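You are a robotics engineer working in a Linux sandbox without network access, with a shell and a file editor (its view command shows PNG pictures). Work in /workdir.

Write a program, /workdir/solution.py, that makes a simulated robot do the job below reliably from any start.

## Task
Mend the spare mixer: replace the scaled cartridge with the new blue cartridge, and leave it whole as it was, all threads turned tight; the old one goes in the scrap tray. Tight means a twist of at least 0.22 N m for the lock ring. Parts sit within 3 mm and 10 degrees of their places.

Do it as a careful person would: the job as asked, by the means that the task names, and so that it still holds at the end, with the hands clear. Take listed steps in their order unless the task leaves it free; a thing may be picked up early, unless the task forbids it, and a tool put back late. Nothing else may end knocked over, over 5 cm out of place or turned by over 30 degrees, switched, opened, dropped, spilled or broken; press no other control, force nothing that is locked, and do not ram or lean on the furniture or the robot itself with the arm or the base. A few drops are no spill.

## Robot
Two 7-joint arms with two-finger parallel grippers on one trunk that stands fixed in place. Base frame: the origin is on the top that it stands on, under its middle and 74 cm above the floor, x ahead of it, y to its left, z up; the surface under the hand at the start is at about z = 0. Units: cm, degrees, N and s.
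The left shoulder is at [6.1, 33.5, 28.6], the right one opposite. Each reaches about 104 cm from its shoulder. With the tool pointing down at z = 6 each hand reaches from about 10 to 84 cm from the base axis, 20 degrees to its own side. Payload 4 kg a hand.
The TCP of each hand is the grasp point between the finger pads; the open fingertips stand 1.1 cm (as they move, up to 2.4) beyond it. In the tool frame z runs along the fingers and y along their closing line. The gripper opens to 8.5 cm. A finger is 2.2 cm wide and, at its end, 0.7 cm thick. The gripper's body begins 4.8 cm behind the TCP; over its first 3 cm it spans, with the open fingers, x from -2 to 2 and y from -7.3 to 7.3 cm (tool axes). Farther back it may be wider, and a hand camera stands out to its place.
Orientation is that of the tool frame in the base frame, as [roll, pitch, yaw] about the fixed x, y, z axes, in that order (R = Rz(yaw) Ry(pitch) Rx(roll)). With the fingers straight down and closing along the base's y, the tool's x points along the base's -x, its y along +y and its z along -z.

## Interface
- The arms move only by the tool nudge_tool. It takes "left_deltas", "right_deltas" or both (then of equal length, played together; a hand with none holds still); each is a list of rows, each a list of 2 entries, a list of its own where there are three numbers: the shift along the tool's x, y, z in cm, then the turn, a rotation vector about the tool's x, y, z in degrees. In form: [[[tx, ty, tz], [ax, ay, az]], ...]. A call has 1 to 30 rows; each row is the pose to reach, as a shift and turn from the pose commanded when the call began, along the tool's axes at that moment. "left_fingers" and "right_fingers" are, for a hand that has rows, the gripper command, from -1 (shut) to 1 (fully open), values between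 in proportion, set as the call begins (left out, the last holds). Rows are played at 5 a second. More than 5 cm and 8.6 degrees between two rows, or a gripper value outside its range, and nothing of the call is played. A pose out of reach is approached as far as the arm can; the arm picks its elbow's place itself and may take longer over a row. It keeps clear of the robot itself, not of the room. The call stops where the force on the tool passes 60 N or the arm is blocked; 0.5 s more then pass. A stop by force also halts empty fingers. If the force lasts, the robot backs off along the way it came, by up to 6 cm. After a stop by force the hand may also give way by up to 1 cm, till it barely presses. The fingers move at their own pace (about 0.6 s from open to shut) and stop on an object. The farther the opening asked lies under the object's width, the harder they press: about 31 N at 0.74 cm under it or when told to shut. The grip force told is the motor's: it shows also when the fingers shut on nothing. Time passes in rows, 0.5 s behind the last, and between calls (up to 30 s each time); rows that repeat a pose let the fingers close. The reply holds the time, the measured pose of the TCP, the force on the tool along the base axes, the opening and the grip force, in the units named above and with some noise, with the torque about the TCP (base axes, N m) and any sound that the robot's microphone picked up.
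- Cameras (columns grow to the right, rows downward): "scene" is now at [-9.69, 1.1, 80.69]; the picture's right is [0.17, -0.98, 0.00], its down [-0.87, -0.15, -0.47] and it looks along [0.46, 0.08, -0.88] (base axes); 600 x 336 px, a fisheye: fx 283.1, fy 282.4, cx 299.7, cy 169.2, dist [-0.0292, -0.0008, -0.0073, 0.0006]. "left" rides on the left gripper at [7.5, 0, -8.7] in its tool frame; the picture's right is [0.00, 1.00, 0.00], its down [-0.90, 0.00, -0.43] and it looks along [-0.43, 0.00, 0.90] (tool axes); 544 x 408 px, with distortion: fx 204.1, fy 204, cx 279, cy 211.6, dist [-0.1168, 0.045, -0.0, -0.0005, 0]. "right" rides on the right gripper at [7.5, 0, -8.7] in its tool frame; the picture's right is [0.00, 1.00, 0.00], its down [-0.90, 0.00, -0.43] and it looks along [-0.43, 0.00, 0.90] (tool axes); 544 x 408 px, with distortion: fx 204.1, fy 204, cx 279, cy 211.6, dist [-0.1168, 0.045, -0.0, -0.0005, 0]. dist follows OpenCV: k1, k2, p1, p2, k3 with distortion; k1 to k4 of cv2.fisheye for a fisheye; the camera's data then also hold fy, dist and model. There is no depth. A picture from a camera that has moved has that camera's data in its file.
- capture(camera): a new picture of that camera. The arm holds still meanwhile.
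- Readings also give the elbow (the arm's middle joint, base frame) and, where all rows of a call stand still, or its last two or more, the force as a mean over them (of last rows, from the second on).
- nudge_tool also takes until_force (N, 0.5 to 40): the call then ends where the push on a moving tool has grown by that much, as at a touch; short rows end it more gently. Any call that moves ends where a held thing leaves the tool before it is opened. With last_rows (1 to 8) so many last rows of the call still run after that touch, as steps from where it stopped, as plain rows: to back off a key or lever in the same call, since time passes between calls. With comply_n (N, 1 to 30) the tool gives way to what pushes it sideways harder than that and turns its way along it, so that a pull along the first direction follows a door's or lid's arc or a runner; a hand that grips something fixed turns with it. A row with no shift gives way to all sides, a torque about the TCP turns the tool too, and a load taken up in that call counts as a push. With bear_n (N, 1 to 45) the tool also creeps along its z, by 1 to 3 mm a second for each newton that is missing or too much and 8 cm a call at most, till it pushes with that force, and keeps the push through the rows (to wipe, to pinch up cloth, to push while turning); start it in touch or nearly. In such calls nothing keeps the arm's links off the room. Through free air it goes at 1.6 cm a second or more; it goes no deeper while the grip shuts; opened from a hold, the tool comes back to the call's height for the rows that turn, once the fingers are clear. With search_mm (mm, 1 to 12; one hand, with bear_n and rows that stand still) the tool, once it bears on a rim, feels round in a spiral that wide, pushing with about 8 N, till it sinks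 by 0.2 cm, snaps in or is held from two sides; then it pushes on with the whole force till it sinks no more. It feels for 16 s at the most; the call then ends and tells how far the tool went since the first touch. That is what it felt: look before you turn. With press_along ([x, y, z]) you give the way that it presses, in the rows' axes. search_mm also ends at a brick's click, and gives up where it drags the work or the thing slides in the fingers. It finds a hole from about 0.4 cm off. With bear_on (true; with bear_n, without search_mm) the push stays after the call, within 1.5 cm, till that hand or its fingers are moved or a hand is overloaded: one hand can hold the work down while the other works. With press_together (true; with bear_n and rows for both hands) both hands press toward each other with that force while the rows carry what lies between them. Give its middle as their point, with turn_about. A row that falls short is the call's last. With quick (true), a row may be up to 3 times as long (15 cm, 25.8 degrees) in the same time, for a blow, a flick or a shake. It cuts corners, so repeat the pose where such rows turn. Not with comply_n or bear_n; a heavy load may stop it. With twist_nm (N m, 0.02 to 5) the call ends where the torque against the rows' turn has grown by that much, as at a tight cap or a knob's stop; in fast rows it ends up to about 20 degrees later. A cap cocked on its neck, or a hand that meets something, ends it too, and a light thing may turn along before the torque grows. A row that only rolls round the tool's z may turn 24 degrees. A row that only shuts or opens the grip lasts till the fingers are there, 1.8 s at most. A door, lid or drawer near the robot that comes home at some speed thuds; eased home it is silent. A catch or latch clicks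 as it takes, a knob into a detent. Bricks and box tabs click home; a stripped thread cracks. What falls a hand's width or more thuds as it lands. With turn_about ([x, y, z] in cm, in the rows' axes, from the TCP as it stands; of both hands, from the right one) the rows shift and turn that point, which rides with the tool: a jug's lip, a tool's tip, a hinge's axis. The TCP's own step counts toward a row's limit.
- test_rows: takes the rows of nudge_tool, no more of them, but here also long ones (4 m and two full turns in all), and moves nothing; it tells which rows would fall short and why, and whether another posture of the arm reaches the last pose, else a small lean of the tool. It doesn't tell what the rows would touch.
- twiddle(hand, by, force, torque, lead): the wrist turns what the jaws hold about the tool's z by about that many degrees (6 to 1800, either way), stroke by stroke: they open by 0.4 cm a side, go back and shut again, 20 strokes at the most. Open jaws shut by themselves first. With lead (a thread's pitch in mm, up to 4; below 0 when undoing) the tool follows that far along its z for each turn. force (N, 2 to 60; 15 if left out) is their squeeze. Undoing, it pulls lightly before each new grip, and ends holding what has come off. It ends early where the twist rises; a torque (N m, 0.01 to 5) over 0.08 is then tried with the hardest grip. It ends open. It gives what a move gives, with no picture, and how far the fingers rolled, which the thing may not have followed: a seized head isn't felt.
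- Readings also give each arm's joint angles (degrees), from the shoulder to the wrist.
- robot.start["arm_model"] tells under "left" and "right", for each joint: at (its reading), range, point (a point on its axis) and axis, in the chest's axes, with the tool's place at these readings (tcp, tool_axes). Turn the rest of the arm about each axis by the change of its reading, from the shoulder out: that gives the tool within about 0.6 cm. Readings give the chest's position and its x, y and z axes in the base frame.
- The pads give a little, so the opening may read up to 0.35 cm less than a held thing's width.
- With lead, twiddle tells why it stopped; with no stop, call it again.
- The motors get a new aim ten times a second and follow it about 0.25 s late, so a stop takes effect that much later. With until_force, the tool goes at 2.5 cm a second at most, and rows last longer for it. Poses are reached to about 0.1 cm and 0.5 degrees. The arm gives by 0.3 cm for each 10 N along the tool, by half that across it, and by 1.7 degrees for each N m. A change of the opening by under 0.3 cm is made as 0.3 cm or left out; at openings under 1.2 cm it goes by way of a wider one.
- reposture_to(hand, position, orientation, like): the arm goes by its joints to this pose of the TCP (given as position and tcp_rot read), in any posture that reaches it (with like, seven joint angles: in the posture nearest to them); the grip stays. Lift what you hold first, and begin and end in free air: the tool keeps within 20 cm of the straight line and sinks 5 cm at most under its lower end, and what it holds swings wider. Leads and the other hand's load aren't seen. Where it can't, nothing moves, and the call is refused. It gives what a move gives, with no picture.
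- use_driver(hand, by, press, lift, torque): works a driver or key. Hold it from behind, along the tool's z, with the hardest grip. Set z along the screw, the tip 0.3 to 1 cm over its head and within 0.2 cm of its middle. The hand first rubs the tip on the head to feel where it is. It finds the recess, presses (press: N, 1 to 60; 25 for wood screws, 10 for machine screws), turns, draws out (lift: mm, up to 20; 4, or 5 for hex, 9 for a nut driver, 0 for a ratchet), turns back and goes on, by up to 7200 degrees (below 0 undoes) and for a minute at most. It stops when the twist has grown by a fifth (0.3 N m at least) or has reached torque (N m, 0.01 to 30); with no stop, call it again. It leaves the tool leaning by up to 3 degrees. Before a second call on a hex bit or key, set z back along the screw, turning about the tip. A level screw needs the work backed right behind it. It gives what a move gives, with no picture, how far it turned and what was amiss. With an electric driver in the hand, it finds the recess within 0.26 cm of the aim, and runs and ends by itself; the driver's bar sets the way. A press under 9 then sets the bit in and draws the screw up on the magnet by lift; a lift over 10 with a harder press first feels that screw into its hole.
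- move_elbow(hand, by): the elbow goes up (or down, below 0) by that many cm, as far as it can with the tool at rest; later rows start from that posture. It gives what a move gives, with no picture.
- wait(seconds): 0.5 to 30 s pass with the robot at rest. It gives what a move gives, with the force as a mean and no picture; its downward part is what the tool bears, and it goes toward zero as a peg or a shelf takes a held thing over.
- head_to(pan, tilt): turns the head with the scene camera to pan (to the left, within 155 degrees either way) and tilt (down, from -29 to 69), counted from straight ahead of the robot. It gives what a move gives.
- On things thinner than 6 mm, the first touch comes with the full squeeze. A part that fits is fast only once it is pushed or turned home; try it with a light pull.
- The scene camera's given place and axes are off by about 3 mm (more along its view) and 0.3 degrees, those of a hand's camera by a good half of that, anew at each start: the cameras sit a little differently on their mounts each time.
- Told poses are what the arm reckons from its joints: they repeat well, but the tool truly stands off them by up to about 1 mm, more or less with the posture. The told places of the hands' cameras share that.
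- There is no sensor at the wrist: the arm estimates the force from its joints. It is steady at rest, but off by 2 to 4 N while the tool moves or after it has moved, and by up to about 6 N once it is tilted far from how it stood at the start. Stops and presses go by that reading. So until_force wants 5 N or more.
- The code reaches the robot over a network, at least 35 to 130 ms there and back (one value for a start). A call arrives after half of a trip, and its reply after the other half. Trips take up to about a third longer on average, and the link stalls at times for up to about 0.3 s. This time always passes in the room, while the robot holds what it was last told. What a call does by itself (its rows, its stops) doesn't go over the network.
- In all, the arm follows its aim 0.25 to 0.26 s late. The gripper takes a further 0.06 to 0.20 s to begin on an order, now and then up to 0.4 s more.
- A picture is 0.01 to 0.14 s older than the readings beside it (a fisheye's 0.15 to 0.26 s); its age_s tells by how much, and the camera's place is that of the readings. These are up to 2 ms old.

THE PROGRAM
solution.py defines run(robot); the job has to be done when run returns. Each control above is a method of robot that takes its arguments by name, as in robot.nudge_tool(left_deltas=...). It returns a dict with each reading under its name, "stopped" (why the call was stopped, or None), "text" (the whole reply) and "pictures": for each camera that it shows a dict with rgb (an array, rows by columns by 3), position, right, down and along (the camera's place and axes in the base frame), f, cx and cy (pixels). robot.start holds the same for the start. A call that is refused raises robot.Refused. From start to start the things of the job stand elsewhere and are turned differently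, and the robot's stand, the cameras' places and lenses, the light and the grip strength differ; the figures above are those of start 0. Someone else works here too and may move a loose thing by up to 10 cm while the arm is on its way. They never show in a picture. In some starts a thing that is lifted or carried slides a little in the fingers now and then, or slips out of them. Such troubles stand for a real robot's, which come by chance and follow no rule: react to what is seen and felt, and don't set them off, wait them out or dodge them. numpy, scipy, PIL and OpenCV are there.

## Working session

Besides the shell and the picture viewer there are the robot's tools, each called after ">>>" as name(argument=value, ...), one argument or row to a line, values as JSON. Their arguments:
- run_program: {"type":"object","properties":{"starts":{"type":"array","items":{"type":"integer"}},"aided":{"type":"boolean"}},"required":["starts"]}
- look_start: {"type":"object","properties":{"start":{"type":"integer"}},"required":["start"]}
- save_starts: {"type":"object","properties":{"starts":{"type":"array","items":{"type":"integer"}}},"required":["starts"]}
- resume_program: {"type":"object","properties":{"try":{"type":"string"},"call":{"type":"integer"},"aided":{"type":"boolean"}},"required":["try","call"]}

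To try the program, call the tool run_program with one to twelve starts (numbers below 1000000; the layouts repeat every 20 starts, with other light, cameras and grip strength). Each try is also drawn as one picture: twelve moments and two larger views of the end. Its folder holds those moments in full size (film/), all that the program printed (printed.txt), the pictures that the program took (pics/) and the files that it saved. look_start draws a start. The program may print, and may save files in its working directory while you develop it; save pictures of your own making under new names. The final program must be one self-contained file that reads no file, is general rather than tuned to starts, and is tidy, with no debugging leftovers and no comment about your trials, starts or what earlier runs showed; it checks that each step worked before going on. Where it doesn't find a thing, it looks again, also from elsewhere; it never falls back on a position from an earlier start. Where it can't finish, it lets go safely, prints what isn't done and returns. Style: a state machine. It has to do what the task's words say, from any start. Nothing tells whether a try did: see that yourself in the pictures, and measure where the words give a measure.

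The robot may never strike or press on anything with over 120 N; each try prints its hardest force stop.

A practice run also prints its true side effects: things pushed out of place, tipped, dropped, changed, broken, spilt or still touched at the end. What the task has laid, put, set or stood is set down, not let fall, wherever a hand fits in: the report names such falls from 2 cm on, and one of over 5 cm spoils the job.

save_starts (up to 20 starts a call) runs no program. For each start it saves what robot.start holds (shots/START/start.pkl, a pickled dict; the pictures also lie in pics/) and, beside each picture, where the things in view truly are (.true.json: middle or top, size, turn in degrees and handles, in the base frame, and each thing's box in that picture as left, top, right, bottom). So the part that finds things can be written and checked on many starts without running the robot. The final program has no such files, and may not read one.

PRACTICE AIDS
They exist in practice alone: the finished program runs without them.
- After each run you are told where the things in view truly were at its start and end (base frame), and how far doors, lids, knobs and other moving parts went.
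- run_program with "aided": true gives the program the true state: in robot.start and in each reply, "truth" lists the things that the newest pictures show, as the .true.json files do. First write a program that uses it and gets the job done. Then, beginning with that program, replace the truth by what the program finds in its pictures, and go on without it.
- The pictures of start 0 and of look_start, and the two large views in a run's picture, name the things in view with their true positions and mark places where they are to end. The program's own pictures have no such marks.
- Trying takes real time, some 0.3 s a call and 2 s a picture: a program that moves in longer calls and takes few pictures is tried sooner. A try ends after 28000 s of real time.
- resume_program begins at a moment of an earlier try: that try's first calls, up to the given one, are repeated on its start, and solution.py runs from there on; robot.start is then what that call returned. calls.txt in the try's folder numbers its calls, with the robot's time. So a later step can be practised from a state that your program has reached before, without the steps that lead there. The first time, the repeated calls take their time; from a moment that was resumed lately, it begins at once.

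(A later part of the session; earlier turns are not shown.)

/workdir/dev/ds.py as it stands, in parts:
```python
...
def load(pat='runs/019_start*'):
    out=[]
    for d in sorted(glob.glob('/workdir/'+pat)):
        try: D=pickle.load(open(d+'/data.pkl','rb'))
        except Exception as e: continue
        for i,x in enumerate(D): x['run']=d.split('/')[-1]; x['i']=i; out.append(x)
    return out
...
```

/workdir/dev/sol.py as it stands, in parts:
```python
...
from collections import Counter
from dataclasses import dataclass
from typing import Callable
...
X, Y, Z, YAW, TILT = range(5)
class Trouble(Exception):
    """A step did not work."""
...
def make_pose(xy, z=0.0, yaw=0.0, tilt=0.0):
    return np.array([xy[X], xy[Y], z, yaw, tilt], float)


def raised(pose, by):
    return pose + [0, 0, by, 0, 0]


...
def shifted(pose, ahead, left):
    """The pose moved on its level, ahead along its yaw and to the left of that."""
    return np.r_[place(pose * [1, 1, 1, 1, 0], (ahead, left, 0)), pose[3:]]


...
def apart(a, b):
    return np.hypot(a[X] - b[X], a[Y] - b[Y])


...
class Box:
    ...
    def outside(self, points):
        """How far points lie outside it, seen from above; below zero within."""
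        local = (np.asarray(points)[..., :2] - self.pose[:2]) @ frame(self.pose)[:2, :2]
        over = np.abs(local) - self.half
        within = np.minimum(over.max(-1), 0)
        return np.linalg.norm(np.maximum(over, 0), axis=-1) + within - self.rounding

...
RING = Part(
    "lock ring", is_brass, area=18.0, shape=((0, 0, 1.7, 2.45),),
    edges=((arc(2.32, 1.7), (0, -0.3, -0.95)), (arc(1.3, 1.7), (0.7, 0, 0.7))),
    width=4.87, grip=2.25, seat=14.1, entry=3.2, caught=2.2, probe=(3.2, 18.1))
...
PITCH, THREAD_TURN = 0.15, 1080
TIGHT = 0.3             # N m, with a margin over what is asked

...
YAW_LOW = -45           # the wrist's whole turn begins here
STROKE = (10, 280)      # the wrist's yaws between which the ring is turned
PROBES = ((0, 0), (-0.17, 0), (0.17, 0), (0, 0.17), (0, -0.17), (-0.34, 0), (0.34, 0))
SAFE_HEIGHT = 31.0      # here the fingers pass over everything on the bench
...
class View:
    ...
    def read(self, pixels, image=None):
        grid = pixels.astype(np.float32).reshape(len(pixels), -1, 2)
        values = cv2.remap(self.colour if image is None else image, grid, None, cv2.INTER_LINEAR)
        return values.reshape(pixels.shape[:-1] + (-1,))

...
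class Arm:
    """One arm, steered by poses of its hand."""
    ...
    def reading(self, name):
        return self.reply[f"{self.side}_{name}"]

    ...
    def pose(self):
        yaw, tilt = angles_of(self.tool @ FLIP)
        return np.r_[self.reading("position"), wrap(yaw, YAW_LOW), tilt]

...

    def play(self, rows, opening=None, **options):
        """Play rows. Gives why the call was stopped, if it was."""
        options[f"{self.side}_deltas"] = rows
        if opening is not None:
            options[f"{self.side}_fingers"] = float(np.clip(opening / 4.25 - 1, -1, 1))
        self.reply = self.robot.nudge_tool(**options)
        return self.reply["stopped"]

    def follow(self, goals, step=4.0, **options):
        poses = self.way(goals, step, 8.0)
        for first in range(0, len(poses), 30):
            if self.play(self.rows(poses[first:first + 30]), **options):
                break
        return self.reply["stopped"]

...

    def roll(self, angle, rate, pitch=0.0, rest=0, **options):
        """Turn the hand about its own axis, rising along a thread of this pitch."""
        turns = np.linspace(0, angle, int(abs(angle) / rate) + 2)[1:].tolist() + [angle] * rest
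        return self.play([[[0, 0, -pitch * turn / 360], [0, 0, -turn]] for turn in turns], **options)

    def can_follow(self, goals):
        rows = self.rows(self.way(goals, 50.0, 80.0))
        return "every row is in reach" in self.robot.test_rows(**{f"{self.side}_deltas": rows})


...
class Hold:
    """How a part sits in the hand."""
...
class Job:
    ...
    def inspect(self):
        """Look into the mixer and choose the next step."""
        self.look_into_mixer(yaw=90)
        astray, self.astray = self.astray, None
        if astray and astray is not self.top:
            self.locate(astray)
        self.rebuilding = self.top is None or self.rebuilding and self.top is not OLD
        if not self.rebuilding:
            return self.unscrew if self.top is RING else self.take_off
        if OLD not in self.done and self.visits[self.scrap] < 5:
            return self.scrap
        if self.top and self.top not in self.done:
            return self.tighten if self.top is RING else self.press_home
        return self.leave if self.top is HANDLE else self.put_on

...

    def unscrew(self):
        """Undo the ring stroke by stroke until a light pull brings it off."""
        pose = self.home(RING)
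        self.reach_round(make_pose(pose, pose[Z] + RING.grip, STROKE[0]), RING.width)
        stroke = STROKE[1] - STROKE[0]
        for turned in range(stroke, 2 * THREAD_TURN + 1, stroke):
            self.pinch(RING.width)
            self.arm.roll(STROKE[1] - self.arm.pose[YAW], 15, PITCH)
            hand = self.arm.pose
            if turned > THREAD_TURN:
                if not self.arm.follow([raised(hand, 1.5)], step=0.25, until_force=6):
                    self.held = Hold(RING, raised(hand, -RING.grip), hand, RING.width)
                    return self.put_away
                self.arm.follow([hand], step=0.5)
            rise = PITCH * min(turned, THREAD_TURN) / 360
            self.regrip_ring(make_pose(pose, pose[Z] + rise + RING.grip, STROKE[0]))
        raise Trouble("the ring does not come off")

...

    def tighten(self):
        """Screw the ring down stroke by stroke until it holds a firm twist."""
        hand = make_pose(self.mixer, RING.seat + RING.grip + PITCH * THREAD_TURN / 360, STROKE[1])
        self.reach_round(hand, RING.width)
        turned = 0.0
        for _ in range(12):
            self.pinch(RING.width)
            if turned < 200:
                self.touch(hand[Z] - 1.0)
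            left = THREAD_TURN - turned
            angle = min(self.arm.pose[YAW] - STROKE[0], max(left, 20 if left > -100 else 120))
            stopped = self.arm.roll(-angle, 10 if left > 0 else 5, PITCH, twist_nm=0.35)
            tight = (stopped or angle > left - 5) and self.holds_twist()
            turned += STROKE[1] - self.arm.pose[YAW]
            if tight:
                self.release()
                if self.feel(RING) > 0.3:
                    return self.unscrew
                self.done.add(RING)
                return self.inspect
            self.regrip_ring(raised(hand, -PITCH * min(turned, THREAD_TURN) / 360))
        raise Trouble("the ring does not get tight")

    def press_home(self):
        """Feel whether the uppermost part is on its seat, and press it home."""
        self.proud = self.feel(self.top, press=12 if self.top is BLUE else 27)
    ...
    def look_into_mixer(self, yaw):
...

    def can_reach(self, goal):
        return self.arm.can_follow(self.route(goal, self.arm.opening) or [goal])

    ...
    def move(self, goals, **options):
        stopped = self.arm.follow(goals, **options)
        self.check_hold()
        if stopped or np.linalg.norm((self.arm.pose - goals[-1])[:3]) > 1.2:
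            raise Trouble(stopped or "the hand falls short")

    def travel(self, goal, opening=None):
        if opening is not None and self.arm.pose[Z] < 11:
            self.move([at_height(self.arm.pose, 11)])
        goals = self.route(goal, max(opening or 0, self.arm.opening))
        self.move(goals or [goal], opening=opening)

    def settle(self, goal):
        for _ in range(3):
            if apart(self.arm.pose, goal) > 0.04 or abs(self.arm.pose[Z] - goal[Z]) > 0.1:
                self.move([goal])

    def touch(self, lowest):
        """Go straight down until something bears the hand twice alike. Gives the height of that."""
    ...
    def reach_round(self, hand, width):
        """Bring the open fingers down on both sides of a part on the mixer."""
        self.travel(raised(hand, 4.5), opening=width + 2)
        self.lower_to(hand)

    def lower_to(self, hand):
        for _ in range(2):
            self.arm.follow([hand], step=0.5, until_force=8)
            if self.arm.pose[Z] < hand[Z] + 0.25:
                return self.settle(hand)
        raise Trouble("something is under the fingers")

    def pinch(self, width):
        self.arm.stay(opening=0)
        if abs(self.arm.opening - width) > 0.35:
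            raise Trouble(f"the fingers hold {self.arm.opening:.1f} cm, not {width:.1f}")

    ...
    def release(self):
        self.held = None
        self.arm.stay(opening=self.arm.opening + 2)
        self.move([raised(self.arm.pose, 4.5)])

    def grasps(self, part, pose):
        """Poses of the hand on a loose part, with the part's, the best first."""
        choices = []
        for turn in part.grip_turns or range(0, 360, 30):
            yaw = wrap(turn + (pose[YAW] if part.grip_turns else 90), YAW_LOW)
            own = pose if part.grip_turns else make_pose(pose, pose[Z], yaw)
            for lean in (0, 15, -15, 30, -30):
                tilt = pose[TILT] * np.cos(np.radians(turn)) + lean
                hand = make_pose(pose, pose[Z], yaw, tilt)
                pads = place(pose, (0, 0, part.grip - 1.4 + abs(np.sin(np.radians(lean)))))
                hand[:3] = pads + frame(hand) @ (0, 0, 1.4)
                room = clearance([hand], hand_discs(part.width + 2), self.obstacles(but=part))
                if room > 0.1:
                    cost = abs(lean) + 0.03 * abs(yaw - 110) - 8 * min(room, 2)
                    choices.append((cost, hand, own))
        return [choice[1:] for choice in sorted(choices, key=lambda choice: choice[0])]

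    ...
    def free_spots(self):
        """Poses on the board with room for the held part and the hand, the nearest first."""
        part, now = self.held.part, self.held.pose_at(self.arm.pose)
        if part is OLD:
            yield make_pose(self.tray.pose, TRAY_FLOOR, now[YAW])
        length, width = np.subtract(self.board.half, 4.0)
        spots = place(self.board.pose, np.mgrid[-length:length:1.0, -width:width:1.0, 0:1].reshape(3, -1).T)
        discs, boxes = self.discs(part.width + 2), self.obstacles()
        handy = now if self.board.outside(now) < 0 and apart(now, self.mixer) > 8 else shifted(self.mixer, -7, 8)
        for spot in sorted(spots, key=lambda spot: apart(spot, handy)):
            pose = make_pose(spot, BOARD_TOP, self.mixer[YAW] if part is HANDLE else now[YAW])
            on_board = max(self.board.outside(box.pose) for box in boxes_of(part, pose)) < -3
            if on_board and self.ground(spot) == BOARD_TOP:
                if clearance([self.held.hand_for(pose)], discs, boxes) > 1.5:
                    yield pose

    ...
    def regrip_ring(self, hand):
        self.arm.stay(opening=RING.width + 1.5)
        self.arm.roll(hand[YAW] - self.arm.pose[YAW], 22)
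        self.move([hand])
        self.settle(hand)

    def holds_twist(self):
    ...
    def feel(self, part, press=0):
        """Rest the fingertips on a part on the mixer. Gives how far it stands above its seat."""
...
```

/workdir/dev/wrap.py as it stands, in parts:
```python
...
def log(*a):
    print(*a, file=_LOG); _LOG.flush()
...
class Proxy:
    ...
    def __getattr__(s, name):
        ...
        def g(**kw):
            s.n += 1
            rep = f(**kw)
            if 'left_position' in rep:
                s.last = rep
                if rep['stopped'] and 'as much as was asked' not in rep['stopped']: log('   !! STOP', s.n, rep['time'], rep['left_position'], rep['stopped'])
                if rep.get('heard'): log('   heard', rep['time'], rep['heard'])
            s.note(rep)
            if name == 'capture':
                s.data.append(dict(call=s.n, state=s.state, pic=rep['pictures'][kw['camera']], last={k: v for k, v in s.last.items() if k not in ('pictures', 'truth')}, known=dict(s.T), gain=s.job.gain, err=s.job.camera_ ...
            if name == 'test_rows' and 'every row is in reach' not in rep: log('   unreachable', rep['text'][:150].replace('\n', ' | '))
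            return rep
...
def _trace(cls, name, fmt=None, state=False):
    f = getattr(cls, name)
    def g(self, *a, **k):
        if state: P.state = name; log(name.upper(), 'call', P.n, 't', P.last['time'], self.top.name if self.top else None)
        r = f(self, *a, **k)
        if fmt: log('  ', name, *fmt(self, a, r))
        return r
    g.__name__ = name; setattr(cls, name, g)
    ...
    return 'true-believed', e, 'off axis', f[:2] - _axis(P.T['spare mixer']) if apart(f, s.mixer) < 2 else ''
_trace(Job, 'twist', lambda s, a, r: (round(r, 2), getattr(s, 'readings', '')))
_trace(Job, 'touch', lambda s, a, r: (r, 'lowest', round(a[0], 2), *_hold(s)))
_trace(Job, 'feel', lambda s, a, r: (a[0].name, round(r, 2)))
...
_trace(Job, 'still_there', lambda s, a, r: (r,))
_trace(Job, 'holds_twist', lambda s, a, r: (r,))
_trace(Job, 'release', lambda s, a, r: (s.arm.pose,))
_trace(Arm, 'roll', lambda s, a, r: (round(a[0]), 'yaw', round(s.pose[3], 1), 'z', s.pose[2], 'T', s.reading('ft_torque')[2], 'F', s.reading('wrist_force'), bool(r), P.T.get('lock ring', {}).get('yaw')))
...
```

>>> run_program(
  starts=[1,3,5,8,9,14],
  aided=true,
)

```text
start 1: the program ran to its end; ended at 701 s after 500 calls; force stops 0; side effects: none; picture: runs/023_start1/film.png
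truly, at the start (base frame, cm): blue cartridge middle [34.6, 26.5, 4.4], turned -15.0 degrees; dome cover middle [35.1, -1.5, 15.3], turned -90.0 degrees; mixer handle middle [35.1, 1.9, 18.5], turned -90.0 degrees; mixer scrap top [39.6, -19.5, 1.4], turned -90.0 degrees; spare mixer middle [35.1, 3.4, 8.1], turned -90.0 degrees; tidy tray middle [56.6, -14.0, 78.2], turned -90.0 degrees; tidy parts board middle [59.1, -14.0, 78.7], turned -90.0 degrees; mixer parts board middle [33.6, 1.0, 0.5], turned -90.0 degrees; sponge cradle middle [53.1, -34.0, 79.1], turned -95.0 degrees; scrap tray middle [39.6, -19.5, 2.3], turned -90.0 degrees
truly, at the end (base frame, cm): dome cover middle [35.0, -1.5, 15.3], turned -90.0 degrees; mixer handle middle [35.1, 1.8, 18.5], turned -92.0 degrees; scaled cartridge middle [39.7, -19.7, 4.8], turned -90.0 degrees; mixer scrap top [39.6, -19.6, 1.4], turned -90.0 degrees; spare mixer middle [35.2, 3.3, 8.1], turned -92.0 degrees; mixer parts board middle [33.7, 1.0, 0.5], turned -90.0 degrees; scrap tray middle [39.6, -19.6, 2.3], turned -90.0 degrees; mixer leaflet middle [62.1, -22.8, 13.3], turned -93.0 degrees
The mixer is mended.

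start 3: the program ran to its end; ended at 480 s after 305 calls; force stops 0; side effects: none; picture: runs/023_start3/film.png
truly, at the start (base frame, cm): blue cartridge middle [34.8, 23.9, 4.4], turned 114.0 degrees; dome cover middle [35.1, -1.5, 15.3], turned -90.0 degrees; mixer handle middle [35.1, 1.9, 18.5], turned -90.0 degrees; mixer scrap top [39.6, -19.5, 1.4], turned -90.0 degrees; spare mixer middle [35.1, 3.4, 8.1], turned -90.0 degrees; mixer parts board middle [33.6, 1.0, 0.5], turned -90.0 degrees; tidy tray middle [56.6, -14.0, 78.2], turned -90.0 degrees; tidy parts board middle [59.1, -14.0, 78.7], turned -90.0 degrees; scrap tray middle [39.6, -19.5, 2.3], turned -90.0 degrees; sponge cradle middle [53.1, -34.0, 79.1], turned -95.0 degrees; mixer leaflet middle [61.1, -18.0, 13.3], turned -90.0 degrees
truly, at the end (base frame, cm): dome cover middle [35.1, -1.4, 15.3], turned -90.0 degrees; mixer handle middle [35.2, 1.9, 18.5], turned -92.0 degrees; scaled cartridge middle [39.8, -19.6, 4.8], turned -90.0 degrees; mixer scrap top [39.6, -19.5, 1.4], turned -90.0 degrees; spare mixer middle [35.2, 3.4, 8.1], turned -91.0 degrees; mixer parts board middle [33.6, 1.0, 0.5], turned -90.0 degrees; scrap tray middle [39.6, -19.5, 2.3], turned -90.0 degrees; mixer leaflet middle [61.1, -18.0, 13.3], turned -90.0 degrees
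The mixer is mended.

start 5: the program ran to its end; ended at 3496 s after 3102 calls; force stops 0; side effects: none; picture: runs/023_start5/film.png
truly, at the start (base frame, cm): blue cartridge middle [36.4, 20.8, 4.4], turned -119.0 degrees; dome cover middle [35.1, -6.5, 15.3], turned -90.0 degrees; mixer handle middle [35.1, -3.1, 18.5], turned -90.0 degrees; mixer scrap top [39.6, -24.5, 1.4], turned -90.0 degrees; mixer leaflet middle [61.1, -27.2, 13.3], turned -95.0 degrees; scrap tray middle [39.6, -24.5, 2.3], turned -90.0 degrees; spare mixer middle [35.1, -1.6, 8.1], turned -90.0 degrees; mixer parts board middle [33.6, -4.0, 0.5], turned -90.0 degrees; tidy parts board middle [59.1, -19.0, 78.7], turned -90.0 degrees
truly, at the end (base frame, cm): dome cover middle [34.7, -7.0, 15.3], turned -91.0 degrees; mixer handle middle [35.3, -3.7, 18.5], turned -101.0 degrees; scaled cartridge middle [39.6, -25.1, 4.8], turned -91.0 degrees; mixer scrap top [39.4, -24.9, 1.4], turned -91.0 degrees; spare mixer middle [35.7, -2.3, 8.1], turned -102.0 degrees; mixer parts board middle [33.7, -4.3, 0.5], turned -91.0 degrees; scrap tray middle [39.4, -24.9, 2.3], turned -91.0 degrees; mixer leaflet middle [61.1, -27.2, 13.3], turned -95.0 degrees
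put_away: the scaled cartridge has slipped
tighten: the ring does not get tight
tighten: the ring does not get tight
tighten: the ring does not get tight
tighten: the ring does not get tight
tighten: the ring does not get tight
tighten: the ring does not get tight
tighten: the ring does not get tight
The mixer is mended.

start 8: the program ran to its end; ended at 573 s after 1259 calls; force stops 0; side effects: none; picture: runs/023_start8/film.png
truly, at the start (base frame, cm): blue cartridge middle [27.1, 34.0, 4.4], turned 1.0 degrees; dome cover middle [30.1, 8.5, 15.3], turned -90.0 degrees; mixer handle middle [30.1, 11.9, 18.5], turned -90.0 degrees; mixer scrap top [34.6, -9.5, 1.4], turned -90.0 degrees; mixer leaflet middle [54.9, -13.5, 13.3], turned -90.0 degrees; scrap tray middle [34.6, -9.5, 2.3], turned -90.0 degrees; spare mixer middle [30.1, 13.4, 8.1], turned -90.0 degrees; mixer parts board middle [28.6, 11.0, 0.5], turned -90.0 degrees; square flask middle [49.6, 16.0, 83.0], turned -84.0 degrees
truly, at the end (base frame, cm): blue cartridge middle [30.2, 8.3, 15.2], turned -91.0 degrees; lock ring middle [30.1, 8.4, 14.9], turned 159.0 degrees; dome cover middle [21.9, -7.0, 2.5], turned -85.0 degrees; mixer handle middle [21.9, 2.5, 2.5], turned -91.0 degrees; scaled cartridge middle [34.6, -9.8, 4.8], turned -90.0 degrees; mixer scrap top [34.6, -9.5, 1.4], turned -90.0 degrees; spare mixer middle [30.1, 13.3, 8.1], turned -90.0 degrees; mixer parts board middle [28.6, 11.0, 0.5], turned -90.0 degrees; mixer leaflet middle [54.9, -13.5, 13.3], turned -90.0 degrees; scrap tray middle [34.6, -9.5, 2.3], turned -90.0 degrees
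put_on: no place to look from is in reach
put_on: no place to look from is in reach
put_on: no place to look from is in reach
put_on: no place to look from is in reach
put_on: no place to look from is in reach
put_on: no place to look from is in reach
put_on: no place to look from is in reach
put_on: no place to look from is in reach
put_on: no place to look from is in reach
put_on: no place to look from is in reach
put_on: no place to look from is in reach
put_on: no place to look from is in reach
put_on: no place to look from is in reach
put_on: no place to look from is in reach
put_on: no place to look from is in reach
Not done: dome cover, handle not in place.

start 9: the program ran to its end; ended at 1586 s after 1324 calls; force stops 0; side effects: none; picture: runs/023_start9/film.png
truly, at the start (base frame, cm): blue cartridge middle [26.0, 17.7, 4.4], turned 86.0 degrees; dome cover middle [30.1, -6.5, 15.3], turned -90.0 degrees; mixer handle middle [30.1, -3.1, 18.5], turned -90.0 degrees; mixer scrap top [34.6, -24.5, 1.4], turned -90.0 degrees; spare mixer middle [30.1, -1.6, 8.1], turned -90.0 degrees; mixer parts board middle [28.6, -4.0, 0.5], turned -90.0 degrees; scrap tray middle [34.6, -24.5, 2.3], turned -90.0 degrees; mixer leaflet middle [55.0, -25.1, 13.3], turned -87.0 degrees; tidy parts board middle [54.1, -19.0, 78.7], turned -90.0 degrees
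truly, at the end (base frame, cm): dome cover middle [29.7, -6.8, 15.3], turned -91.0 degrees; mixer handle middle [30.0, -3.4, 18.5], turned -94.0 degrees; scaled cartridge middle [34.4, -24.8, 4.8], turned -91.0 degrees; mixer scrap top [34.4, -24.6, 1.4], turned -90.0 degrees; spare mixer middle [29.9, -2.0, 8.1], turned -93.0 degrees; mixer parts board middle [28.5, -4.1, 0.5], turned -90.0 degrees; scrap tray middle [34.4, -24.6, 2.3], turned -90.0 degrees; mixer leaflet middle [55.0, -25.1, 13.3], turned -87.0 degrees
tighten: the ring does not get tight
tighten: the ring does not get tight
tighten: the ring does not get tight
The mixer is mended.

start 14: the program ran to its end; ended at 5826 s after 5291 calls; force stops 0; side effects: none; picture: runs/023_start14/film.png
truly, at the start (base frame, cm): blue cartridge middle [31.4, 18.3, 4.4], turned 126.0 degrees; dome cover middle [30.1, -6.5, 15.3], turned -90.0 degrees; mixer handle middle [30.1, -3.1, 18.5], turned -90.0 degrees; mixer scrap top [34.6, -24.5, 1.4], turned -90.0 degrees; mixer leaflet middle [55.5, -35.7, 13.3], turned -96.0 degrees; spare mixer middle [30.1, -1.6, 8.1], turned -90.0 degrees; scrap tray middle [34.6, -24.5, 2.3], turned -90.0 degrees; mixer parts board middle [28.6, -4.0, 0.5], turned -90.0 degrees; tidy parts board middle [54.1, -19.0, 78.7], turned -90.0 degrees; tidy tray middle [51.6, -19.0, 78.2], turned -90.0 degrees
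truly, at the end (base frame, cm): blue cartridge middle [29.6, -7.6, 15.2], turned -106.0 degrees; lock ring middle [29.7, -7.4, 14.9], turned 128.0 degrees; dome cover middle [21.6, -22.3, 2.5], turned -92.0 degrees; mixer handle middle [19.6, -7.0, 2.5], turned -87.0 degrees; scaled cartridge middle [34.4, -25.2, 4.8], turned -92.0 degrees; mixer scrap top [34.3, -25.1, 1.4], turned -91.0 degrees; spare mixer middle [30.8, -2.7, 8.1], turned -104.0 degrees; mixer parts board middle [28.8, -4.5, 0.5], turned -91.0 degrees; mixer leaflet middle [55.5, -35.7, 13.3], turned -96.0 degrees; scrap tray middle [34.3, -25.1, 2.3], turned -91.0 degrees
tighten: the ring does not get tight
tighten: the ring does not get tight
tighten: the ring does not get tight
tighten: the ring does not get tight
tighten: the ring does not get tight
tighten: the ring does not get tight
tighten: the ring does not get tight
tighten: the ring does not get tight
tighten: the ring does not get tight
tighten: the ring does not get tight
tighten: the ring does not get tight
tighten: the ring does not get tight
tighten: the ring does not get tight
tighten: the ring does not get tight
tighten: the ring does not get tight
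Not done: lock ring, dome cover, handle not in place.
```

```bash
cd /workdir; for s in 1 3 5 8 9 14; do echo == $s; awk '/^TIGHTEN/{f=1} f' runs/023_start$s/log.txt | grep -E "roll -|twist" | grep -v "roll -270.*False" | head -26 | sed -E 's/F \[[^]]*\]//; s/ z [0-9.]+//' | awk '/roll/{printf "%s", $0; next}{print}' | cut -c1-170; done; grep unreach runs/023_start8/log.txt | cut -c1-140 | sort | uniq -c | sort -rn | head -5; grep -A3 "^PUT_ON" runs/023_start8/log.txt | sed -n 10,16p | cut -c1-200
```

```text
== 1
   roll -4 yaw 6.2 T -0.13  False 176.0   twist -0.05 [-0.13, 0.07, -0.08, 0.02, -0.14]
   roll -4 yaw 2.1 T 0.06  False 172.0   twist 0.0 [0.06, -0.22, 0.11, 0.07, -0.02]
   roll -4 yaw -1.8 T -0.31  False 168.0   twist -0.02 [-0.31, 0.23, -0.04, 0.23, -0.21]
   roll -4 yaw -5.6 T -0.16  False 164.0   twist -0.08 [-0.16, -0.06, 0.28, -0.32, -0.14]
   holds_twist False
   roll -20 yaw 279.5 T -0.17  True 164.0   roll -4 yaw 276.7 T 0.37  False 164.0   twist 0.25 [0.37, 0.2, 0.39, 0.09, 0.19]
   roll -4 yaw 272.6 T 0.26  False 163.0   twist 0.11 [0.26, 0.19, 0.18, -0.02, -0.06]
   roll -4 yaw 268.3 T 0.13  False 163.0   twist -0.03 [0.13, 0.15, -0.14, -0.19, -0.1]
   roll -4 yaw 264.9 T 0.41  False 163.0   twist 0.25 [0.41, 0.38, 0.29, 0.08, 0.08]
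   roll -4 yaw 260.8 T 0.47  False 160.0   twist 0.34 [0.47, 0.29, 0.44, 0.33, 0.17]
   roll -4 yaw 257.1 T 0.62  False 158.0   twist 0.41 [0.62, 0.39, 0.31, 0.44, 0.27]
   roll -4 yaw 252.7 T 0.37  False 158.0   twist 0.27 [0.37, 0.32, 0.28, 0.24, 0.12]
   holds_twist False
   roll -20 yaw 279.3 T 0.08  True 158.0
== 3
   roll -269 yaw 10.3 T 0.14  False 179.0   roll -4 yaw 6.6 T 0.0  False 175.0   twist 0.12 [0.0, 0.17, -0.01, 0.33, 0.12]
   roll -4 yaw 2.5 T 0.24  False 171.0   twist 0.08 [0.24, -0.07, -0.01, 0.03, 0.21]
   roll -4 yaw -1.5 T 0.05  False 167.0   twist 0.08 [0.05, 0.14, 0.24, 0.14, -0.19]
   roll -4 yaw -5.1 T -0.01  False 164.0   twist 0.24 [-0.01, 0.62, 0.48, 0.32, -0.19]
   roll -4 yaw -9.0 T 0.05  False 161.0   twist 0.46 [0.05, 0.44, 0.54, 0.62, 0.66]
   roll -4 yaw -12.6 T 0.87  False 158.0   twist 0.4 [0.87, 0.61, -0.16, 0.75, -0.07]
   roll -4 yaw -16.5 T 0.76  False 156.0   twist 0.37 [0.76, 0.33, 0.34, 0.16, 0.27]
   holds_twist True
== 5
   roll -4 yaw 6.2 T 0.08  False 175.0   twist 0.05 [0.08, 0.07, 0.12, 0.11, -0.11]
   roll -4 yaw 2.3 T -0.1  False 171.0   twist -0.03 [-0.1, 0.16, 0.11, -0.06, -0.24]
   roll -4 yaw -1.5 T 0.28  False 167.0   twist -0.03 [0.28, 0.19, -0.06, -0.31, -0.23]
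   roll -4 yaw -5.4 T -0.24  False 164.0   twist 0.11 [-0.24, 0.4, 0.04, -0.06, 0.41]
   holds_twist False
   roll -20 yaw 278.3 T -0.32  True 164.0   roll -4 yaw 275.4 T 0.17  False 164.0   twist 0.01 [0.17, 0.19, -0.05, -0.11, -0.14]
   roll -4 yaw 271.2 T 0.14  False 163.0   twist -0.04 [0.14, 0.14, -0.12, -0.15, -0.22]
   roll -4 yaw 267.1 T -0.03  False 163.0   twist -0.1 [-0.03, -0.1, -0.12, 0.0, -0.26]
   roll -4 yaw 263.8 T 0.3  False 163.0   twist 0.14 [0.3, 0.12, 0.13, 0.08, 0.05]
   holds_twist False
   roll -20 yaw 278.8 T -0.18  True 163.0   roll -4 yaw 276.2 T 0.44  False 162.0   twist 0.21 [0.44, 0.38, 0.22, 0.01, 0.02]
   roll -4 yaw 272.0 T 0.21  False 162.0   twist 0.1 [0.21, 0.04, 0.01, 0.08, 0.15]
   roll -4 yaw 268.0 T 0.18  False 162.0   twist 0.08 [0.18, 0.05, 0.02, 0.08, 0.05]
== 8
   roll -4 yaw 5.5 T 0.05  False 174.0   twist -0.0 [0.05, -0.09, 0.1, 0.07, -0.14]
   roll -4 yaw 1.7 T -0.03  False 170.0   twist 0.03 [-0.03, -0.01, 0.21, -0.16, 0.15]
   roll -4 yaw -2.2 T 0.1  False 167.0   twist 0.1 [0.1, 0.21, -0.12, 0.16, 0.17]
   roll -4 yaw -5.6 T -0.04  False 164.0   twist 0.07 [-0.04, 0.38, 0.02, -0.18, 0.16]
   holds_twist False
   roll -20 yaw 277.4 T -0.34  True 164.0   roll -4 yaw 274.4 T 0.27  False 164.0   twist 0.21 [0.27, 0.22, 0.22, 0.13, 0.19]
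   roll -4 yaw 270.4 T 0.34  False 163.0   twist 0.26 [0.34, 0.26, 0.26, 0.17, 0.29]
   roll -4 yaw 266.1 T -0.03  False 163.0   twist 0.11 [-0.03, 0.11, 0.15, 0.24, 0.08]
   roll -4 yaw 262.8 T 0.7  False 162.0   twist 0.53 [0.7, 0.56, 0.56, 0.46, 0.36]
   roll -4 yaw 258.7 T 0.46  False 159.0   twist 0.38 [0.46, 0.35, 0.35, 0.38, 0.35]
   roll -4 yaw 254.6 T 0.58  False 159.0   twist 0.5 [0.58, 0.55, 0.55, 0.46, 0.38]
   holds_twist True
== 9
   roll -4 yaw 6.2 T 0.0  False 175.0   twist -0.06 [0.0, -0.07, -0.22, -0.02, -0.01]
   roll -4 yaw 2.1 T 0.1  False 171.0   twist -0.0 [0.1, -0.13, -0.2, 0.02, 0.2]
   roll -4 yaw -1.8 T -0.27  False 167.0   twist 0.04 [-0.27, 0.3, 0.23, -0.08, 0.0]
   roll -4 yaw -5.6 T 0.27  False 164.0   twist 0.13 [0.27, 0.1, 0.24, 0.24, -0.22]
   holds_twist False
   roll -20 yaw 278.8 T -0.22  True 164.0   roll -4 yaw 275.8 T 0.32  False 163.0   twist 0.18 [0.32, 0.39, 0.18, 0.04, -0.02]
   roll -4 yaw 271.7 T 0.07  False 163.0   twist -0.09 [0.07, 0.02, -0.14, -0.11, -0.27]
   roll -4 yaw 267.5 T 0.0  False 163.0   twist -0.18 [0.0, -0.09, -0.27, -0.31, -0.25]
   roll -4 yaw 264.0 T 0.12  False 162.0   twist 0.03 [0.12, 0.06, 0.14, -0.19, 0.0]
   holds_twist False
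   roll -20 yaw 278.7 T -0.27  True 162.0   roll -4 yaw 275.8 T 0.4  False 162.0   twist 0.28 [0.4, 0.38, 0.41, 0.24, -0.04]
   roll -4 yaw 271.8 T 0.2  False 162.0   twist 0.05 [0.2, 0.12, 0.13, -0.14, -0.07]
   roll -4 yaw 266.9 T -0.21  False 162.0   twist -0.33 [-0.21, -0.36, -0.36, -0.39, -0.31]
== 14
   roll -4 yaw 6.1 T -0.19  False 175.0   twist -0.09 [-0.19, -0.06, -0.08, -0.15, 0.05]
   roll -4 yaw 2.2 T 0.04  False 171.0   twist 0.11 [0.04, 0.02, -0.01, 0.26, 0.22]
   roll -4 yaw -1.8 T 0.33  False 167.0   twist 0.09 [0.33, 0.27, -0.28, 0.04, 0.11]
   roll -4 yaw -5.6 T 0.23  False 164.0   twist 0.04 [0.23, 0.11, -0.27, 0.32, -0.2]
   holds_twist False
   roll -20 yaw 278.0 T -0.33  True 164.0   roll -4 yaw 275.2 T 0.37  False 164.0   twist 0.2 [0.37, 0.18, 0.3, 0.11, 0.02]
   roll -4 yaw 271.2 T 0.27  False 163.0   twist 0.06 [0.27, 0.08, -0.03, -0.08, 0.07]
   roll -4 yaw 266.8 T 0.07  False 163.0   twist -0.0 [0.07, 0.09, -0.14, -0.05, 0.01]
   roll -4 yaw 263.9 T 0.39  False 163.0   twist 0.31 [0.39, 0.43, 0.35, 0.13, 0.24]
   roll -4 yaw 259.7 T 0.52  False 160.0   twist 0.36 [0.52, 0.17, 0.37, 0.4, 0.34]
   roll -4 yaw 255.8 T 0.46  False 160.0   twist 0.26 [0.46, 0.25, 0.17, 0.24, 0.17]
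   roll -4 yaw 251.2 T 0.3  False 159.0   twist 0.14 [0.3, 0.13, 0.13, 0.09, 0.05]
   holds_twist False
   roll -20 yaw 279.8 T -0.04  True 159.0
     32    unreachable left hand would fall short: row 1, 2, 3, 4, 5 (row 1: joint 1 at its end (1 is at the shoulder); short by 1.6 cm and 6.0 degr
     32    unreachable left hand would fall short: row 1, 2, 3, 4 (row 1: joint 1 at its end (1 is at the shoulder); short by 6.6 cm and 21.0 degree
     32    unreachable left hand would fall short: row 1, 2, 3, 4 (row 1: joint 1 at its end (1 is at the shoulder); short by 5.8 cm and 9.0 degrees
     28    unreachable left hand would fall short: row 1, 2, 3, 4, 5 (row 1: joint 1 at its end (1 is at the shoulder); short by 2.8 cm and 13.0 deg
     28    unreachable left hand would fall short: row 1, 2, 3, 4 (row 1: joint 1 at its end (1 is at the shoulder); short by 9.5 cm and 23.0 degree
--
PUT_ON call 285 t 425.9 lock ring
   unreachable left hand would fall short: row 1, 2, 3, 4 (row 1: joint 1 at its end (1 is at the shoulder); short by 4.0 cm and 0.0 degrees; another posture of the 
   unreachable left hand would fall short: row 1, 2, 3, 4 (row 1: joint 1 at its end (1 is at the shoulder); short by 5.9 cm and 9.0 degrees; another posture of the 
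   unreachable left hand would fall short: row 1, 2, 3, 4 (row 1: joint 1 at its end (1 is at the shoulder); short by 6.6 cm and 20.0 degrees; another posture of the
--
PUT_ON call 350 t 435.7 lock ring
```

```bash
cd /workdir; for s in 5 9 14; do grep -E "roll -(20|120|[3-9][0-9]) " runs/023_start$s/log.txt | awk '{print $2, $(NF-1)}' | sort | uniq -c | sort -rn | head -4 | tr '\n' ';'; awk '/^TIGHTEN/{f=1} f' runs/023_start$s/log.txt | grep "roll -" | awk '{print $NF}' | uniq | tr '\n' ' ' | cut -c1-300; echo; done; python3 - <<'E'
import pickle,numpy as np
for s in (8,3):
  D=pickle.load(open('runs/023_start%d/data.pkl'%s,'rb'))
  for x in D[:30]:
    if x['state'] in('inspect','put_on'): print(x['call'],x['state'],x['last']['left_position'],x['last']['left_joint angles'],x['last']['left_elbow'])
  print()
print(pickle.load(open('shots/0/start.pkl','rb'))['arm_model']['left']['range'])
E
grep unreach runs/023_start8/log.txt | head -8 | cut -c1-170; grep -B1 -A8 "slipped" runs/023_start5/log.txt | cut -c1-250
```

```text
      5 -20 True;      3 -120 True;-91.0 -1.0 89.0 179.0 175.0 171.0 167.0 164.0 163.0 162.0 160.0 159.0 158.0 157.0 156.0 155.0 154.0 153.0 152.0 151.0 150.0 149.0 148.0 147.0 146.0 145.0 144.0 143.0 142.0 143.0 142.0 143.0 142.0 141.0 140.0 139.0 138.0 137.0 138.0 137.0 136.0 135.0 134.0 133.0 132.0 

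      6 -20 True;      2 -120 True;-92.0 -1.0 89.0 179.0 175.0 171.0 167.0 164.0 163.0 162.0 161.0 160.0 159.0 160.0 159.0 158.0 157.0 156.0 155.0 154.0 153.0 152.0 151.0 150.0 149.0 150.0 149.0 148.0 147.0 146.0 145.0 146.0 145.0 144.0 

      5 -20 True;      3 -120 True;-91.0 -1.0 89.0 179.0 175.0 171.0 167.0 164.0 163.0 160.0 159.0 158.0 157.0 156.0 155.0 154.0 153.0 152.0 151.0 150.0 149.0 148.0 147.0 146.0 145.0 144.0 143.0 144.0 143.0 144.0 143.0 142.0 141.0 140.0 139.0 138.0 135.0 134.0 133.0 132.0 131.0 130.0 131.0 130.0 129.0 128.0 129.0 128.0 127.0 128.0 

15 inspect [30.11, 15.96, 23.75] [110.9, 9.1, 86.0, 118.8, -10.1, 61.0, 70.0] [4.49, 25.8, 70.01]
29 inspect [30.06, 16.01, 23.71] [109.7, 8.2, 84.5, 118.9, -9.6, 60.8, 69.2] [4.81, 26.43, 70.09]
46 inspect [30.09, 15.89, 23.71] [109.2, 7.8, 83.1, 118.7, -8.9, 60.6, 68.4] [4.99, 26.7, 70.19]
107 inspect [30.02, 15.84, 23.84] [81.1, 3.0, 48.4, 118.2, -2.3, 59.9, 58.6] [7.19, 30.51, 70.58]
123 inspect [30.05, 15.87, 23.74] [79.1, 2.7, 46.4, 118.4, -2.3, 59.4, 58.6] [7.2, 30.69, 70.6]
129 inspect [29.94, 15.88, 23.79] [79.3, 2.6, 46.1, 118.5, -1.9, 59.5, 57.9] [7.21, 30.83, 70.59]
132 put_on [26.89, 41.28, 13.61] [88.8, -27.2, 92.7, 140.6, 39.7, 45.7, 63.7] [6.8, 51.71, 66.3]
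139 put_on [26.93, 34.21, 13.59] [89.7, -36.4, 89.7, 141.6, 32.1, 42.8, 63.7] [7.02, 57.39, 62.8]
144 put_on [26.92, 34.25, 8.68] [139.6, -18.4, 167.7, 145.0, -22.8, 25.2, 138.0] [17.18, 40.21, 68.51]
156 inspect [30.05, 15.81, 23.77] [154.4, -4.6, 118.8, 118.2, 4.7, 59.9, 52.2] [9.19, 32.91, 70.6]
165 inspect [30.03, 15.79, 23.8] [138.8, -15.6, 91.7, 118.6, 17.6, 62.2, 34.6] [14.8, 39.2, 69.31]
168 put_on [34.95, 36.42, 11.1] [118.1, -38.8, 104.3, 132.4, 52.4, 50.3, 40.6] [19.4, 55.2, 61.79]
171 put_on [34.99, 28.75, 8.28] [156.2, -25.9, 144.1, 133.6, 32.2, 28.7, -128.3] [23.19, 38.7, 66.58]
174 put_on [34.94, 28.8, 3.24] [163.5, -33.9, 152.9, 136.0, 49.7, 19.5, -144.5] [28.79, 37.9, 63.69]
186 inspect [30.05, 15.83, 23.84] [157.2, -58.1, 62.5, 118.2, 48.9, 95.2, -15.0] [39.0, 45.89, 51.29]
285 inspect [30.0, 15.93, 23.78] [157.7, -58.4, 62.2, 118.4, 49.1, 96.0, -16.4] [39.2, 45.7, 51.09]
350 inspect [30.03, 15.96, 23.8] [152.8, -51.5, 67.0, 118.6, 46.1, 88.1, -8.9] [35.41, 47.03, 55.29]
415 inspect [30.08, 15.88, 23.81] [153.3, -51.1, 67.7, 118.3, 46.0, 88.1, -8.8] [35.3, 46.71, 55.48]
480 inspect [30.04, 15.82, 23.73] [153.0, -51.2, 67.4, 118.6, 46.1, 87.8, -8.8] [35.3, 46.9, 55.4]
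545 inspect [30.0, 15.8, 23.79] [153.3, -50.9, 67.8, 118.3, 45.8, 87.8, -8.6] [35.29, 46.71, 55.59]
610 inspect [30.03, 15.84, 23.77] [153.0, -50.9, 67.5, 118.6, 46.1, 87.7, -8.9] [35.21, 46.81, 55.59]
675 inspect [30.04, 15.83, 23.78] [153.0, -50.9, 67.9, 118.2, 45.7, 87.6, -8.3] [35.2, 46.79, 55.6]
740 inspect [30.02, 15.85, 23.82] [152.9, -50.9, 67.7, 118.3, 45.7, 87.6, -8.4] [35.19, 46.9, 55.62]
805 inspect [30.03, 15.82, 23.8] [152.6, -50.2, 67.9, 118.7, 45.7, 87.0, -8.3] [34.81, 46.9, 56.01]

15 inspect [35.2, 6.23, 23.83] [21.3, 18.5, -27.5, 100.0, 9.1, 64.0, 38.5] [18.39, 28.8, 68.61]
32 inspect [35.2, 6.08, 23.77] [21.6, 18.6, -27.3, 99.9, 9.1, 63.9, 38.0] [18.5, 28.71, 68.61]
46 inspect [35.04, 6.13, 23.7] [22.0, 18.1, -26.8, 100.6, 8.9, 63.2, 38.4] [18.1, 28.8, 68.71]
90 inspect [35.21, 6.0, 23.75] [40.8, 16.4, -2.2, 100.6, 0.6, 63.1, 46.9] [15.31, 25.7, 68.99]
109 inspect [35.01, 6.1, 23.83] [42.1, 16.1, -1.0, 100.8, 0.6, 63.2, 46.6] [14.99, 25.59, 69.0]
115 inspect [35.11, 6.09, 23.74] [40.1, 16.3, -3.0, 100.7, 0.7, 63.2, 47.0] [15.4, 25.8, 68.99]
118 put_on [34.58, 31.2, 13.62] [15.3, 12.9, 14.3, 130.1, -5.5, 37.3, 93.0] [15.41, 31.0, 69.61]
121 put_on [34.93, 31.28, 13.67] [15.7, 13.3, 14.5, 129.5, -4.9, 37.5, 92.3] [15.59, 30.89, 69.49]
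124 put_on [34.84, 23.81, 13.36] [30.5, 15.4, 15.8, 127.2, -6.8, 38.5, 56.0] [16.08, 27.71, 69.1]
126 put_on [34.89, 23.82, 8.4] [27.5, 22.6, 12.7, 131.2, -10.5, 27.0, 59.5] [20.7, 26.02, 67.4]
138 inspect [35.12, 5.99, 23.78] [36.3, 16.6, -8.3, 100.5, 2.7, 63.2, 44.6] [15.88, 26.41, 68.9]
147 inspect [35.11, 6.11, 23.79] [35.0, 16.6, -9.9, 100.6, 3.4, 63.2, 44.2] [16.1, 26.6, 68.9]
150 put_on [26.75, -15.84, 11.0] [60.5, 41.6, -10.8, 84.8, 8.7, 54.3, 16.5] [20.2, 9.09, 60.1]
153 put_on [26.85, -23.13, 8.31] [68.1, 51.2, -2.8, 68.8, 2.4, 60.2, -11.0] [18.8, 2.81, 54.9]
158 put_on [26.79, -23.18, 3.26] [68.5, 55.1, -2.4, 71.0, 2.9, 54.0, -11.6] [19.11, 1.11, 52.7]
170 inspect [35.08, 6.04, 23.73] [36.2, 16.5, -8.2, 100.7, 2.4, 63.0, 44.8] [15.9, 26.4, 69.0]
242 inspect [34.98, 6.05, 23.78] [86.9, 23.0, 61.5, 102.8, -22.2, 67.1, 71.6] [7.82, 16.11, 67.09]
245 put_on [26.92, -8.73, 10.98] [94.7, 42.1, 50.5, 99.8, -38.0, 56.9, 60.1] [4.39, 4.4, 59.5]
249 put_on [26.62, -16.31, 8.54] [96.2, 53.0, 54.2, 86.8, -46.1, 64.3, 28.0] [3.12, -0.79, 53.49]
251 put_on [26.72, -16.31, 3.45] [95.0, 57.4, 51.5, 88.5, -50.1, 59.4, 30.2] [3.7, -2.6, 50.91]
263 inspect [35.15, 6.09, 23.71] [85.3, 22.7, 59.3, 102.4, -21.3, 67.0, 70.9] [8.22, 16.4, 67.2]
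273 inspect [35.12, 6.12, 23.76] [83.4, 21.8, 56.1, 102.2, -19.7, 66.7, 69.2] [8.7, 17.09, 67.49]
276 put_on [23.05, -3.82, 10.96] [102.9, 37.8, 56.2, 112.1, -39.8, 51.9, 33.9] [1.01, 7.31, 61.51]
280 put_on [26.84, -10.27, 8.66] [91.4, 43.7, 44.2, 98.7, -37.4, 53.2, 57.8] [6.02, 3.59, 58.71]

[[-175.0, 175.0], [-126.0, 126.0], [-175.0, 175.0], [2.0, 145.0], [-175.0, 175.0], [-117.0, 117.0], [-175.0, 175.0]]
   unreachable left hand would fall short: row 5, 6 (row 5: joint 4 at its end (1 is at the shoulder); short by 10.2 cm and 0.0 degrees; no clear posture reaches the
   unreachable left hand would fall short: row 5, 6 (row 5: joint 4 at its end (1 is at the shoulder); short by 11.1 cm and 0.0 degrees; no clear posture reaches the
   unreachable left hand would fall short: row 5, 6 (row 5: joint 4 at its end (1 is at the shoulder); short by 10.9 cm and 0.0 degrees; no clear posture reaches the
   unreachable left hand would fall short: row 5, 6 (row 5: joint 4 at its end (1 is at the shoulder); short by 13.0 cm and 0.0 degrees; no clear posture reaches the
   unreachable left hand would fall short: row 5, 6 (row 5: joint 4 at its end (1 is at the shoulder); short by 12.1 cm and 0.0 degrees; no clear posture reaches the
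   unreachable left hand would fall short: row 5, 6 (row 5: joint 4 at its end (1 is at the shoulder); short by 11.2 cm and 0.0 degrees; no clear posture reaches the
   unreachable left hand would fall short: row 5, 6 (row 5: joint 4 at its end (1 is at the shoulder); short by 12.2 cm and 0.0 degrees; no clear posture reaches the
   unreachable left hand would fall short: row 5, 6 (row 5: joint 4 at its end (1 is at the shoulder); short by 10.9 cm and 0.0 degrees; no clear posture reaches the
   !! STOP 106 182.7 [35.18, -6.47, 22.7] stopped in row 5 (left hand): the held thing left the tool; the commanded pose is now the measured one
  ## put_away: the scaled cartridge has slipped
RECOVER call 106 t 182.7 scaled cartridge
INSPECT call 109 t 187.1 scaled cartridge
 q0.25/0.29 q0.14/1.03 q0.16/0.34 q0.84/0.05   look_into_mixer [35.11 -6.53  0.   89.71  0.  ] scaled cartridge err [ 0.01 -0.06] -0.3 tilt 0
TAKE_OFF call 112 t 189.1 scaled cartridge
   grab scaled cartridge [35.1  -6.53 19.12 89.4   0.2 ] [ 0.01  0.   -7.39] 0.89
PUT_AWAY call 119 t 199.2 scaled cartridge
   !! INHAND 204.4 scaled cartridge [0.1  0.02 0.3 ] tilt 0 [39.8, -24.7, 7.0] op 0.89
   touch 9.02 lowest 7.29 true-believed [ 0.    0.05 -0.23 -0.4  -0.2 ] off axis 
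```

```bash
cd /workdir/dev; cat > ed.py <<'E'
class Ed:
    def __init__(s,f): s.f=f; s.s=open(f).read()
    def rep(s,a,b):
        assert s.s.count(a)==1,(s.s.count(a),a)
        s.s=s.s.replace(a,b)
    def fn(s,name,new,indent=4):
        """replace a def (up to the next def/class/section at the same or lower indent)"""
        import re
        m=list(re.finditer(r'^%sdef %s\('%(' '*indent,name),s.s,re.M)); assert len(m)==1,(name,len(m))
        a=m[0].start(); e=re.compile(r'\n\n+(?= {0,%d}[^ \n])'%indent).search(s.s,a)
        end=e.start()+1 if e else len(s.s)
        if not new: end=e.end()
        s.s=s.s[:a]+new+s.s[end:]
    def save(s): open(s.f,'w').write(s.s); compile(s.s,s.f,'exec')
E
python3 - <<'E'
from ed import Ed
e=Ed('sol.py')
e.fn('tighten','''    def tighten(self):
        """Screw the ring down stroke by stroke until it stops the wrist time after time."""
        hand = make_pose(self.mixer, RING.seat + RING.grip + PITCH * THREAD_TURN / 360, STROKE[1])
        self.reach_round(hand, RING.width)
        self.pinch(RING.width)
        self.touch(hand[Z] - 1.0)
        turned, stops = 0.0, 0
        while stops < (3 if turned > THREAD_TURN - 100 else 6):
            if turned > 2 * THREAD_TURN:
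                raise Trouble("the ring does not get tight")
            if self.arm.pose[YAW] < STROKE[0] + 20:
                self.regrip_ring(raised(hand, -PITCH * min(turned, THREAD_TURN) / 360))
            before = self.arm.pose[YAW]
            stopped = self.arm.roll(STROKE[0] - before, 10, PITCH, twist_nm=TIGHT)
            gone = before - self.arm.pose[YAW]
            turned += gone
            stops = (stops if gone < 30 else 0) + bool(stopped)
        # The wrist springs back from a stop, so the last turn is an unguarded one forward.
        self.arm.roll(-20, 5)
        self.release()
        if self.feel(RING) > 0.3:
            return self.unscrew
        self.done.add(RING)
        return self.inspect
''')
e.fn('holds_twist','');e.fn('twist','')
e.fn('unscrew','''    def unscrew(self):
        """Undo the ring stroke by stroke until a light pull brings it off."""
        hand = make_pose(self.mixer, RING.seat + RING.grip, STROKE[0])
        self.reach_round(hand, RING.width)
        self.pinch(RING.width)
        stroke = STROKE[1] - STROKE[0]
        for turned in range(stroke, 2 * THREAD_TURN + 1, stroke):
            self.arm.roll(stroke, 15, PITCH)
            end = self.arm.pose
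            if turned > THREAD_TURN:
                if not self.arm.follow([raised(end, 1.5)], step=0.25, until_force=6):
                    self.held = Hold(RING, raised(end, -RING.grip), end, RING.width)
                    return self.put_away
                self.arm.follow([end], step=0.5)
            self.regrip_ring(raised(hand, PITCH * min(turned, THREAD_TURN) / 360))
        raise Trouble("the ring does not come off")
''')
e.rep("""        self.move([hand])
        self.settle(hand)
""","""        self.settle(hand)
        self.pinch(RING.width)
""")
e.rep("TIGHT = 0.3  ","TIGHT = 0.35 ")
e.rep("STROKE = (10, 280) ","STROKE = (15, 255) ")
e.rep("rest=0, **options","**options")
e.rep("[1:].tolist() + [angle] * rest","[1:].tolist()")
e.rep('''    def can_follow(self''','''    def is_cramped(self):
        joints = self.reading("joint angles")
        return joints[1] < -15 or max(abs(joints[2]), abs(joints[4])) > 50

    def straighten(self):
        """Bring the elbow back up and the twisting joints back to their middle."""
        self.reply = self.robot.move_elbow(hand=self.side, by=40)
        joints = self.reading("joint angles")
        like = [40, 10, 0, joints[3], 0, 60, joints[6]]
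        self.reply = self.robot.reposture_to(hand=self.side, position=self.reading("position"),
                                             orientation=self.reading("tcp_rot"), like=like)

    def can_follow(self''')
e.rep('''        self.look_into_mixer(yaw=90)
        astray''','''        self.ease_arm()
        self.look_into_mixer(yaw=90)
        astray''')
e.rep('''    def can_reach(self, goal):''','''    def ease_arm(self):
        if self.arm.is_cramped():
            self.travel(make_pose(self.mixer, SAFE_HEIGHT, 120))
            with suppress(self.robot.Refused):
                self.arm.straighten()

    def can_reach(self, goal):''')
e.rep("from dataclasses","from contextlib import suppress\nfrom dataclasses")
e.rep("""handy = now if self.board.outside(now) < 0 and apart(now, self.mixer) > 8 else shifted(self.mixer, -7, 8)
        for spot in sorted(spots, key=lambda spot: apart(spot, handy)):""","""handy, spout = shifted(self.mixer, -2, 9), shifted(self.mixer, 20, 0)
        for spot in sorted(spots, key=lambda spot: apart(spot, handy) - 0.6 * apart(spot, spout)):""")
e.rep("0.03 * abs(yaw - 110)","0.03 * abs(yaw - 120)")
e.save()
w=Ed('wrap.py')
w.rep("_trace(Job, 'twist', lambda s, a, r: (round(r, 2), getattr(s, 'readings', '')))\n","")
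w.rep("_trace(Job, 'holds_twist', lambda s, a, r: (r,))\n","""_st = Arm.straighten
def _s(s):
    j = s.reading('joint angles'); t = s.reply['time']
    try: _st(s)
    finally: log('   straighten', j, '->', s.reading('joint angles'), round(s.reply['time'] - t, 1), [l for l in s.reply['text'].split('\\n') if not l.startswith(('left_', 'right_', 'chest', 'head', 'time'))])
Arm.straighten = _s
""")
w.rep("            s.n += 1\n","            s.n += 1\n            if s.n > globals().get('LIMIT', 900): raise RuntimeError('call limit')\n")
w.save()
E
cat sol.py wrap.py > ../solution.py
```

```text
(no output)
```

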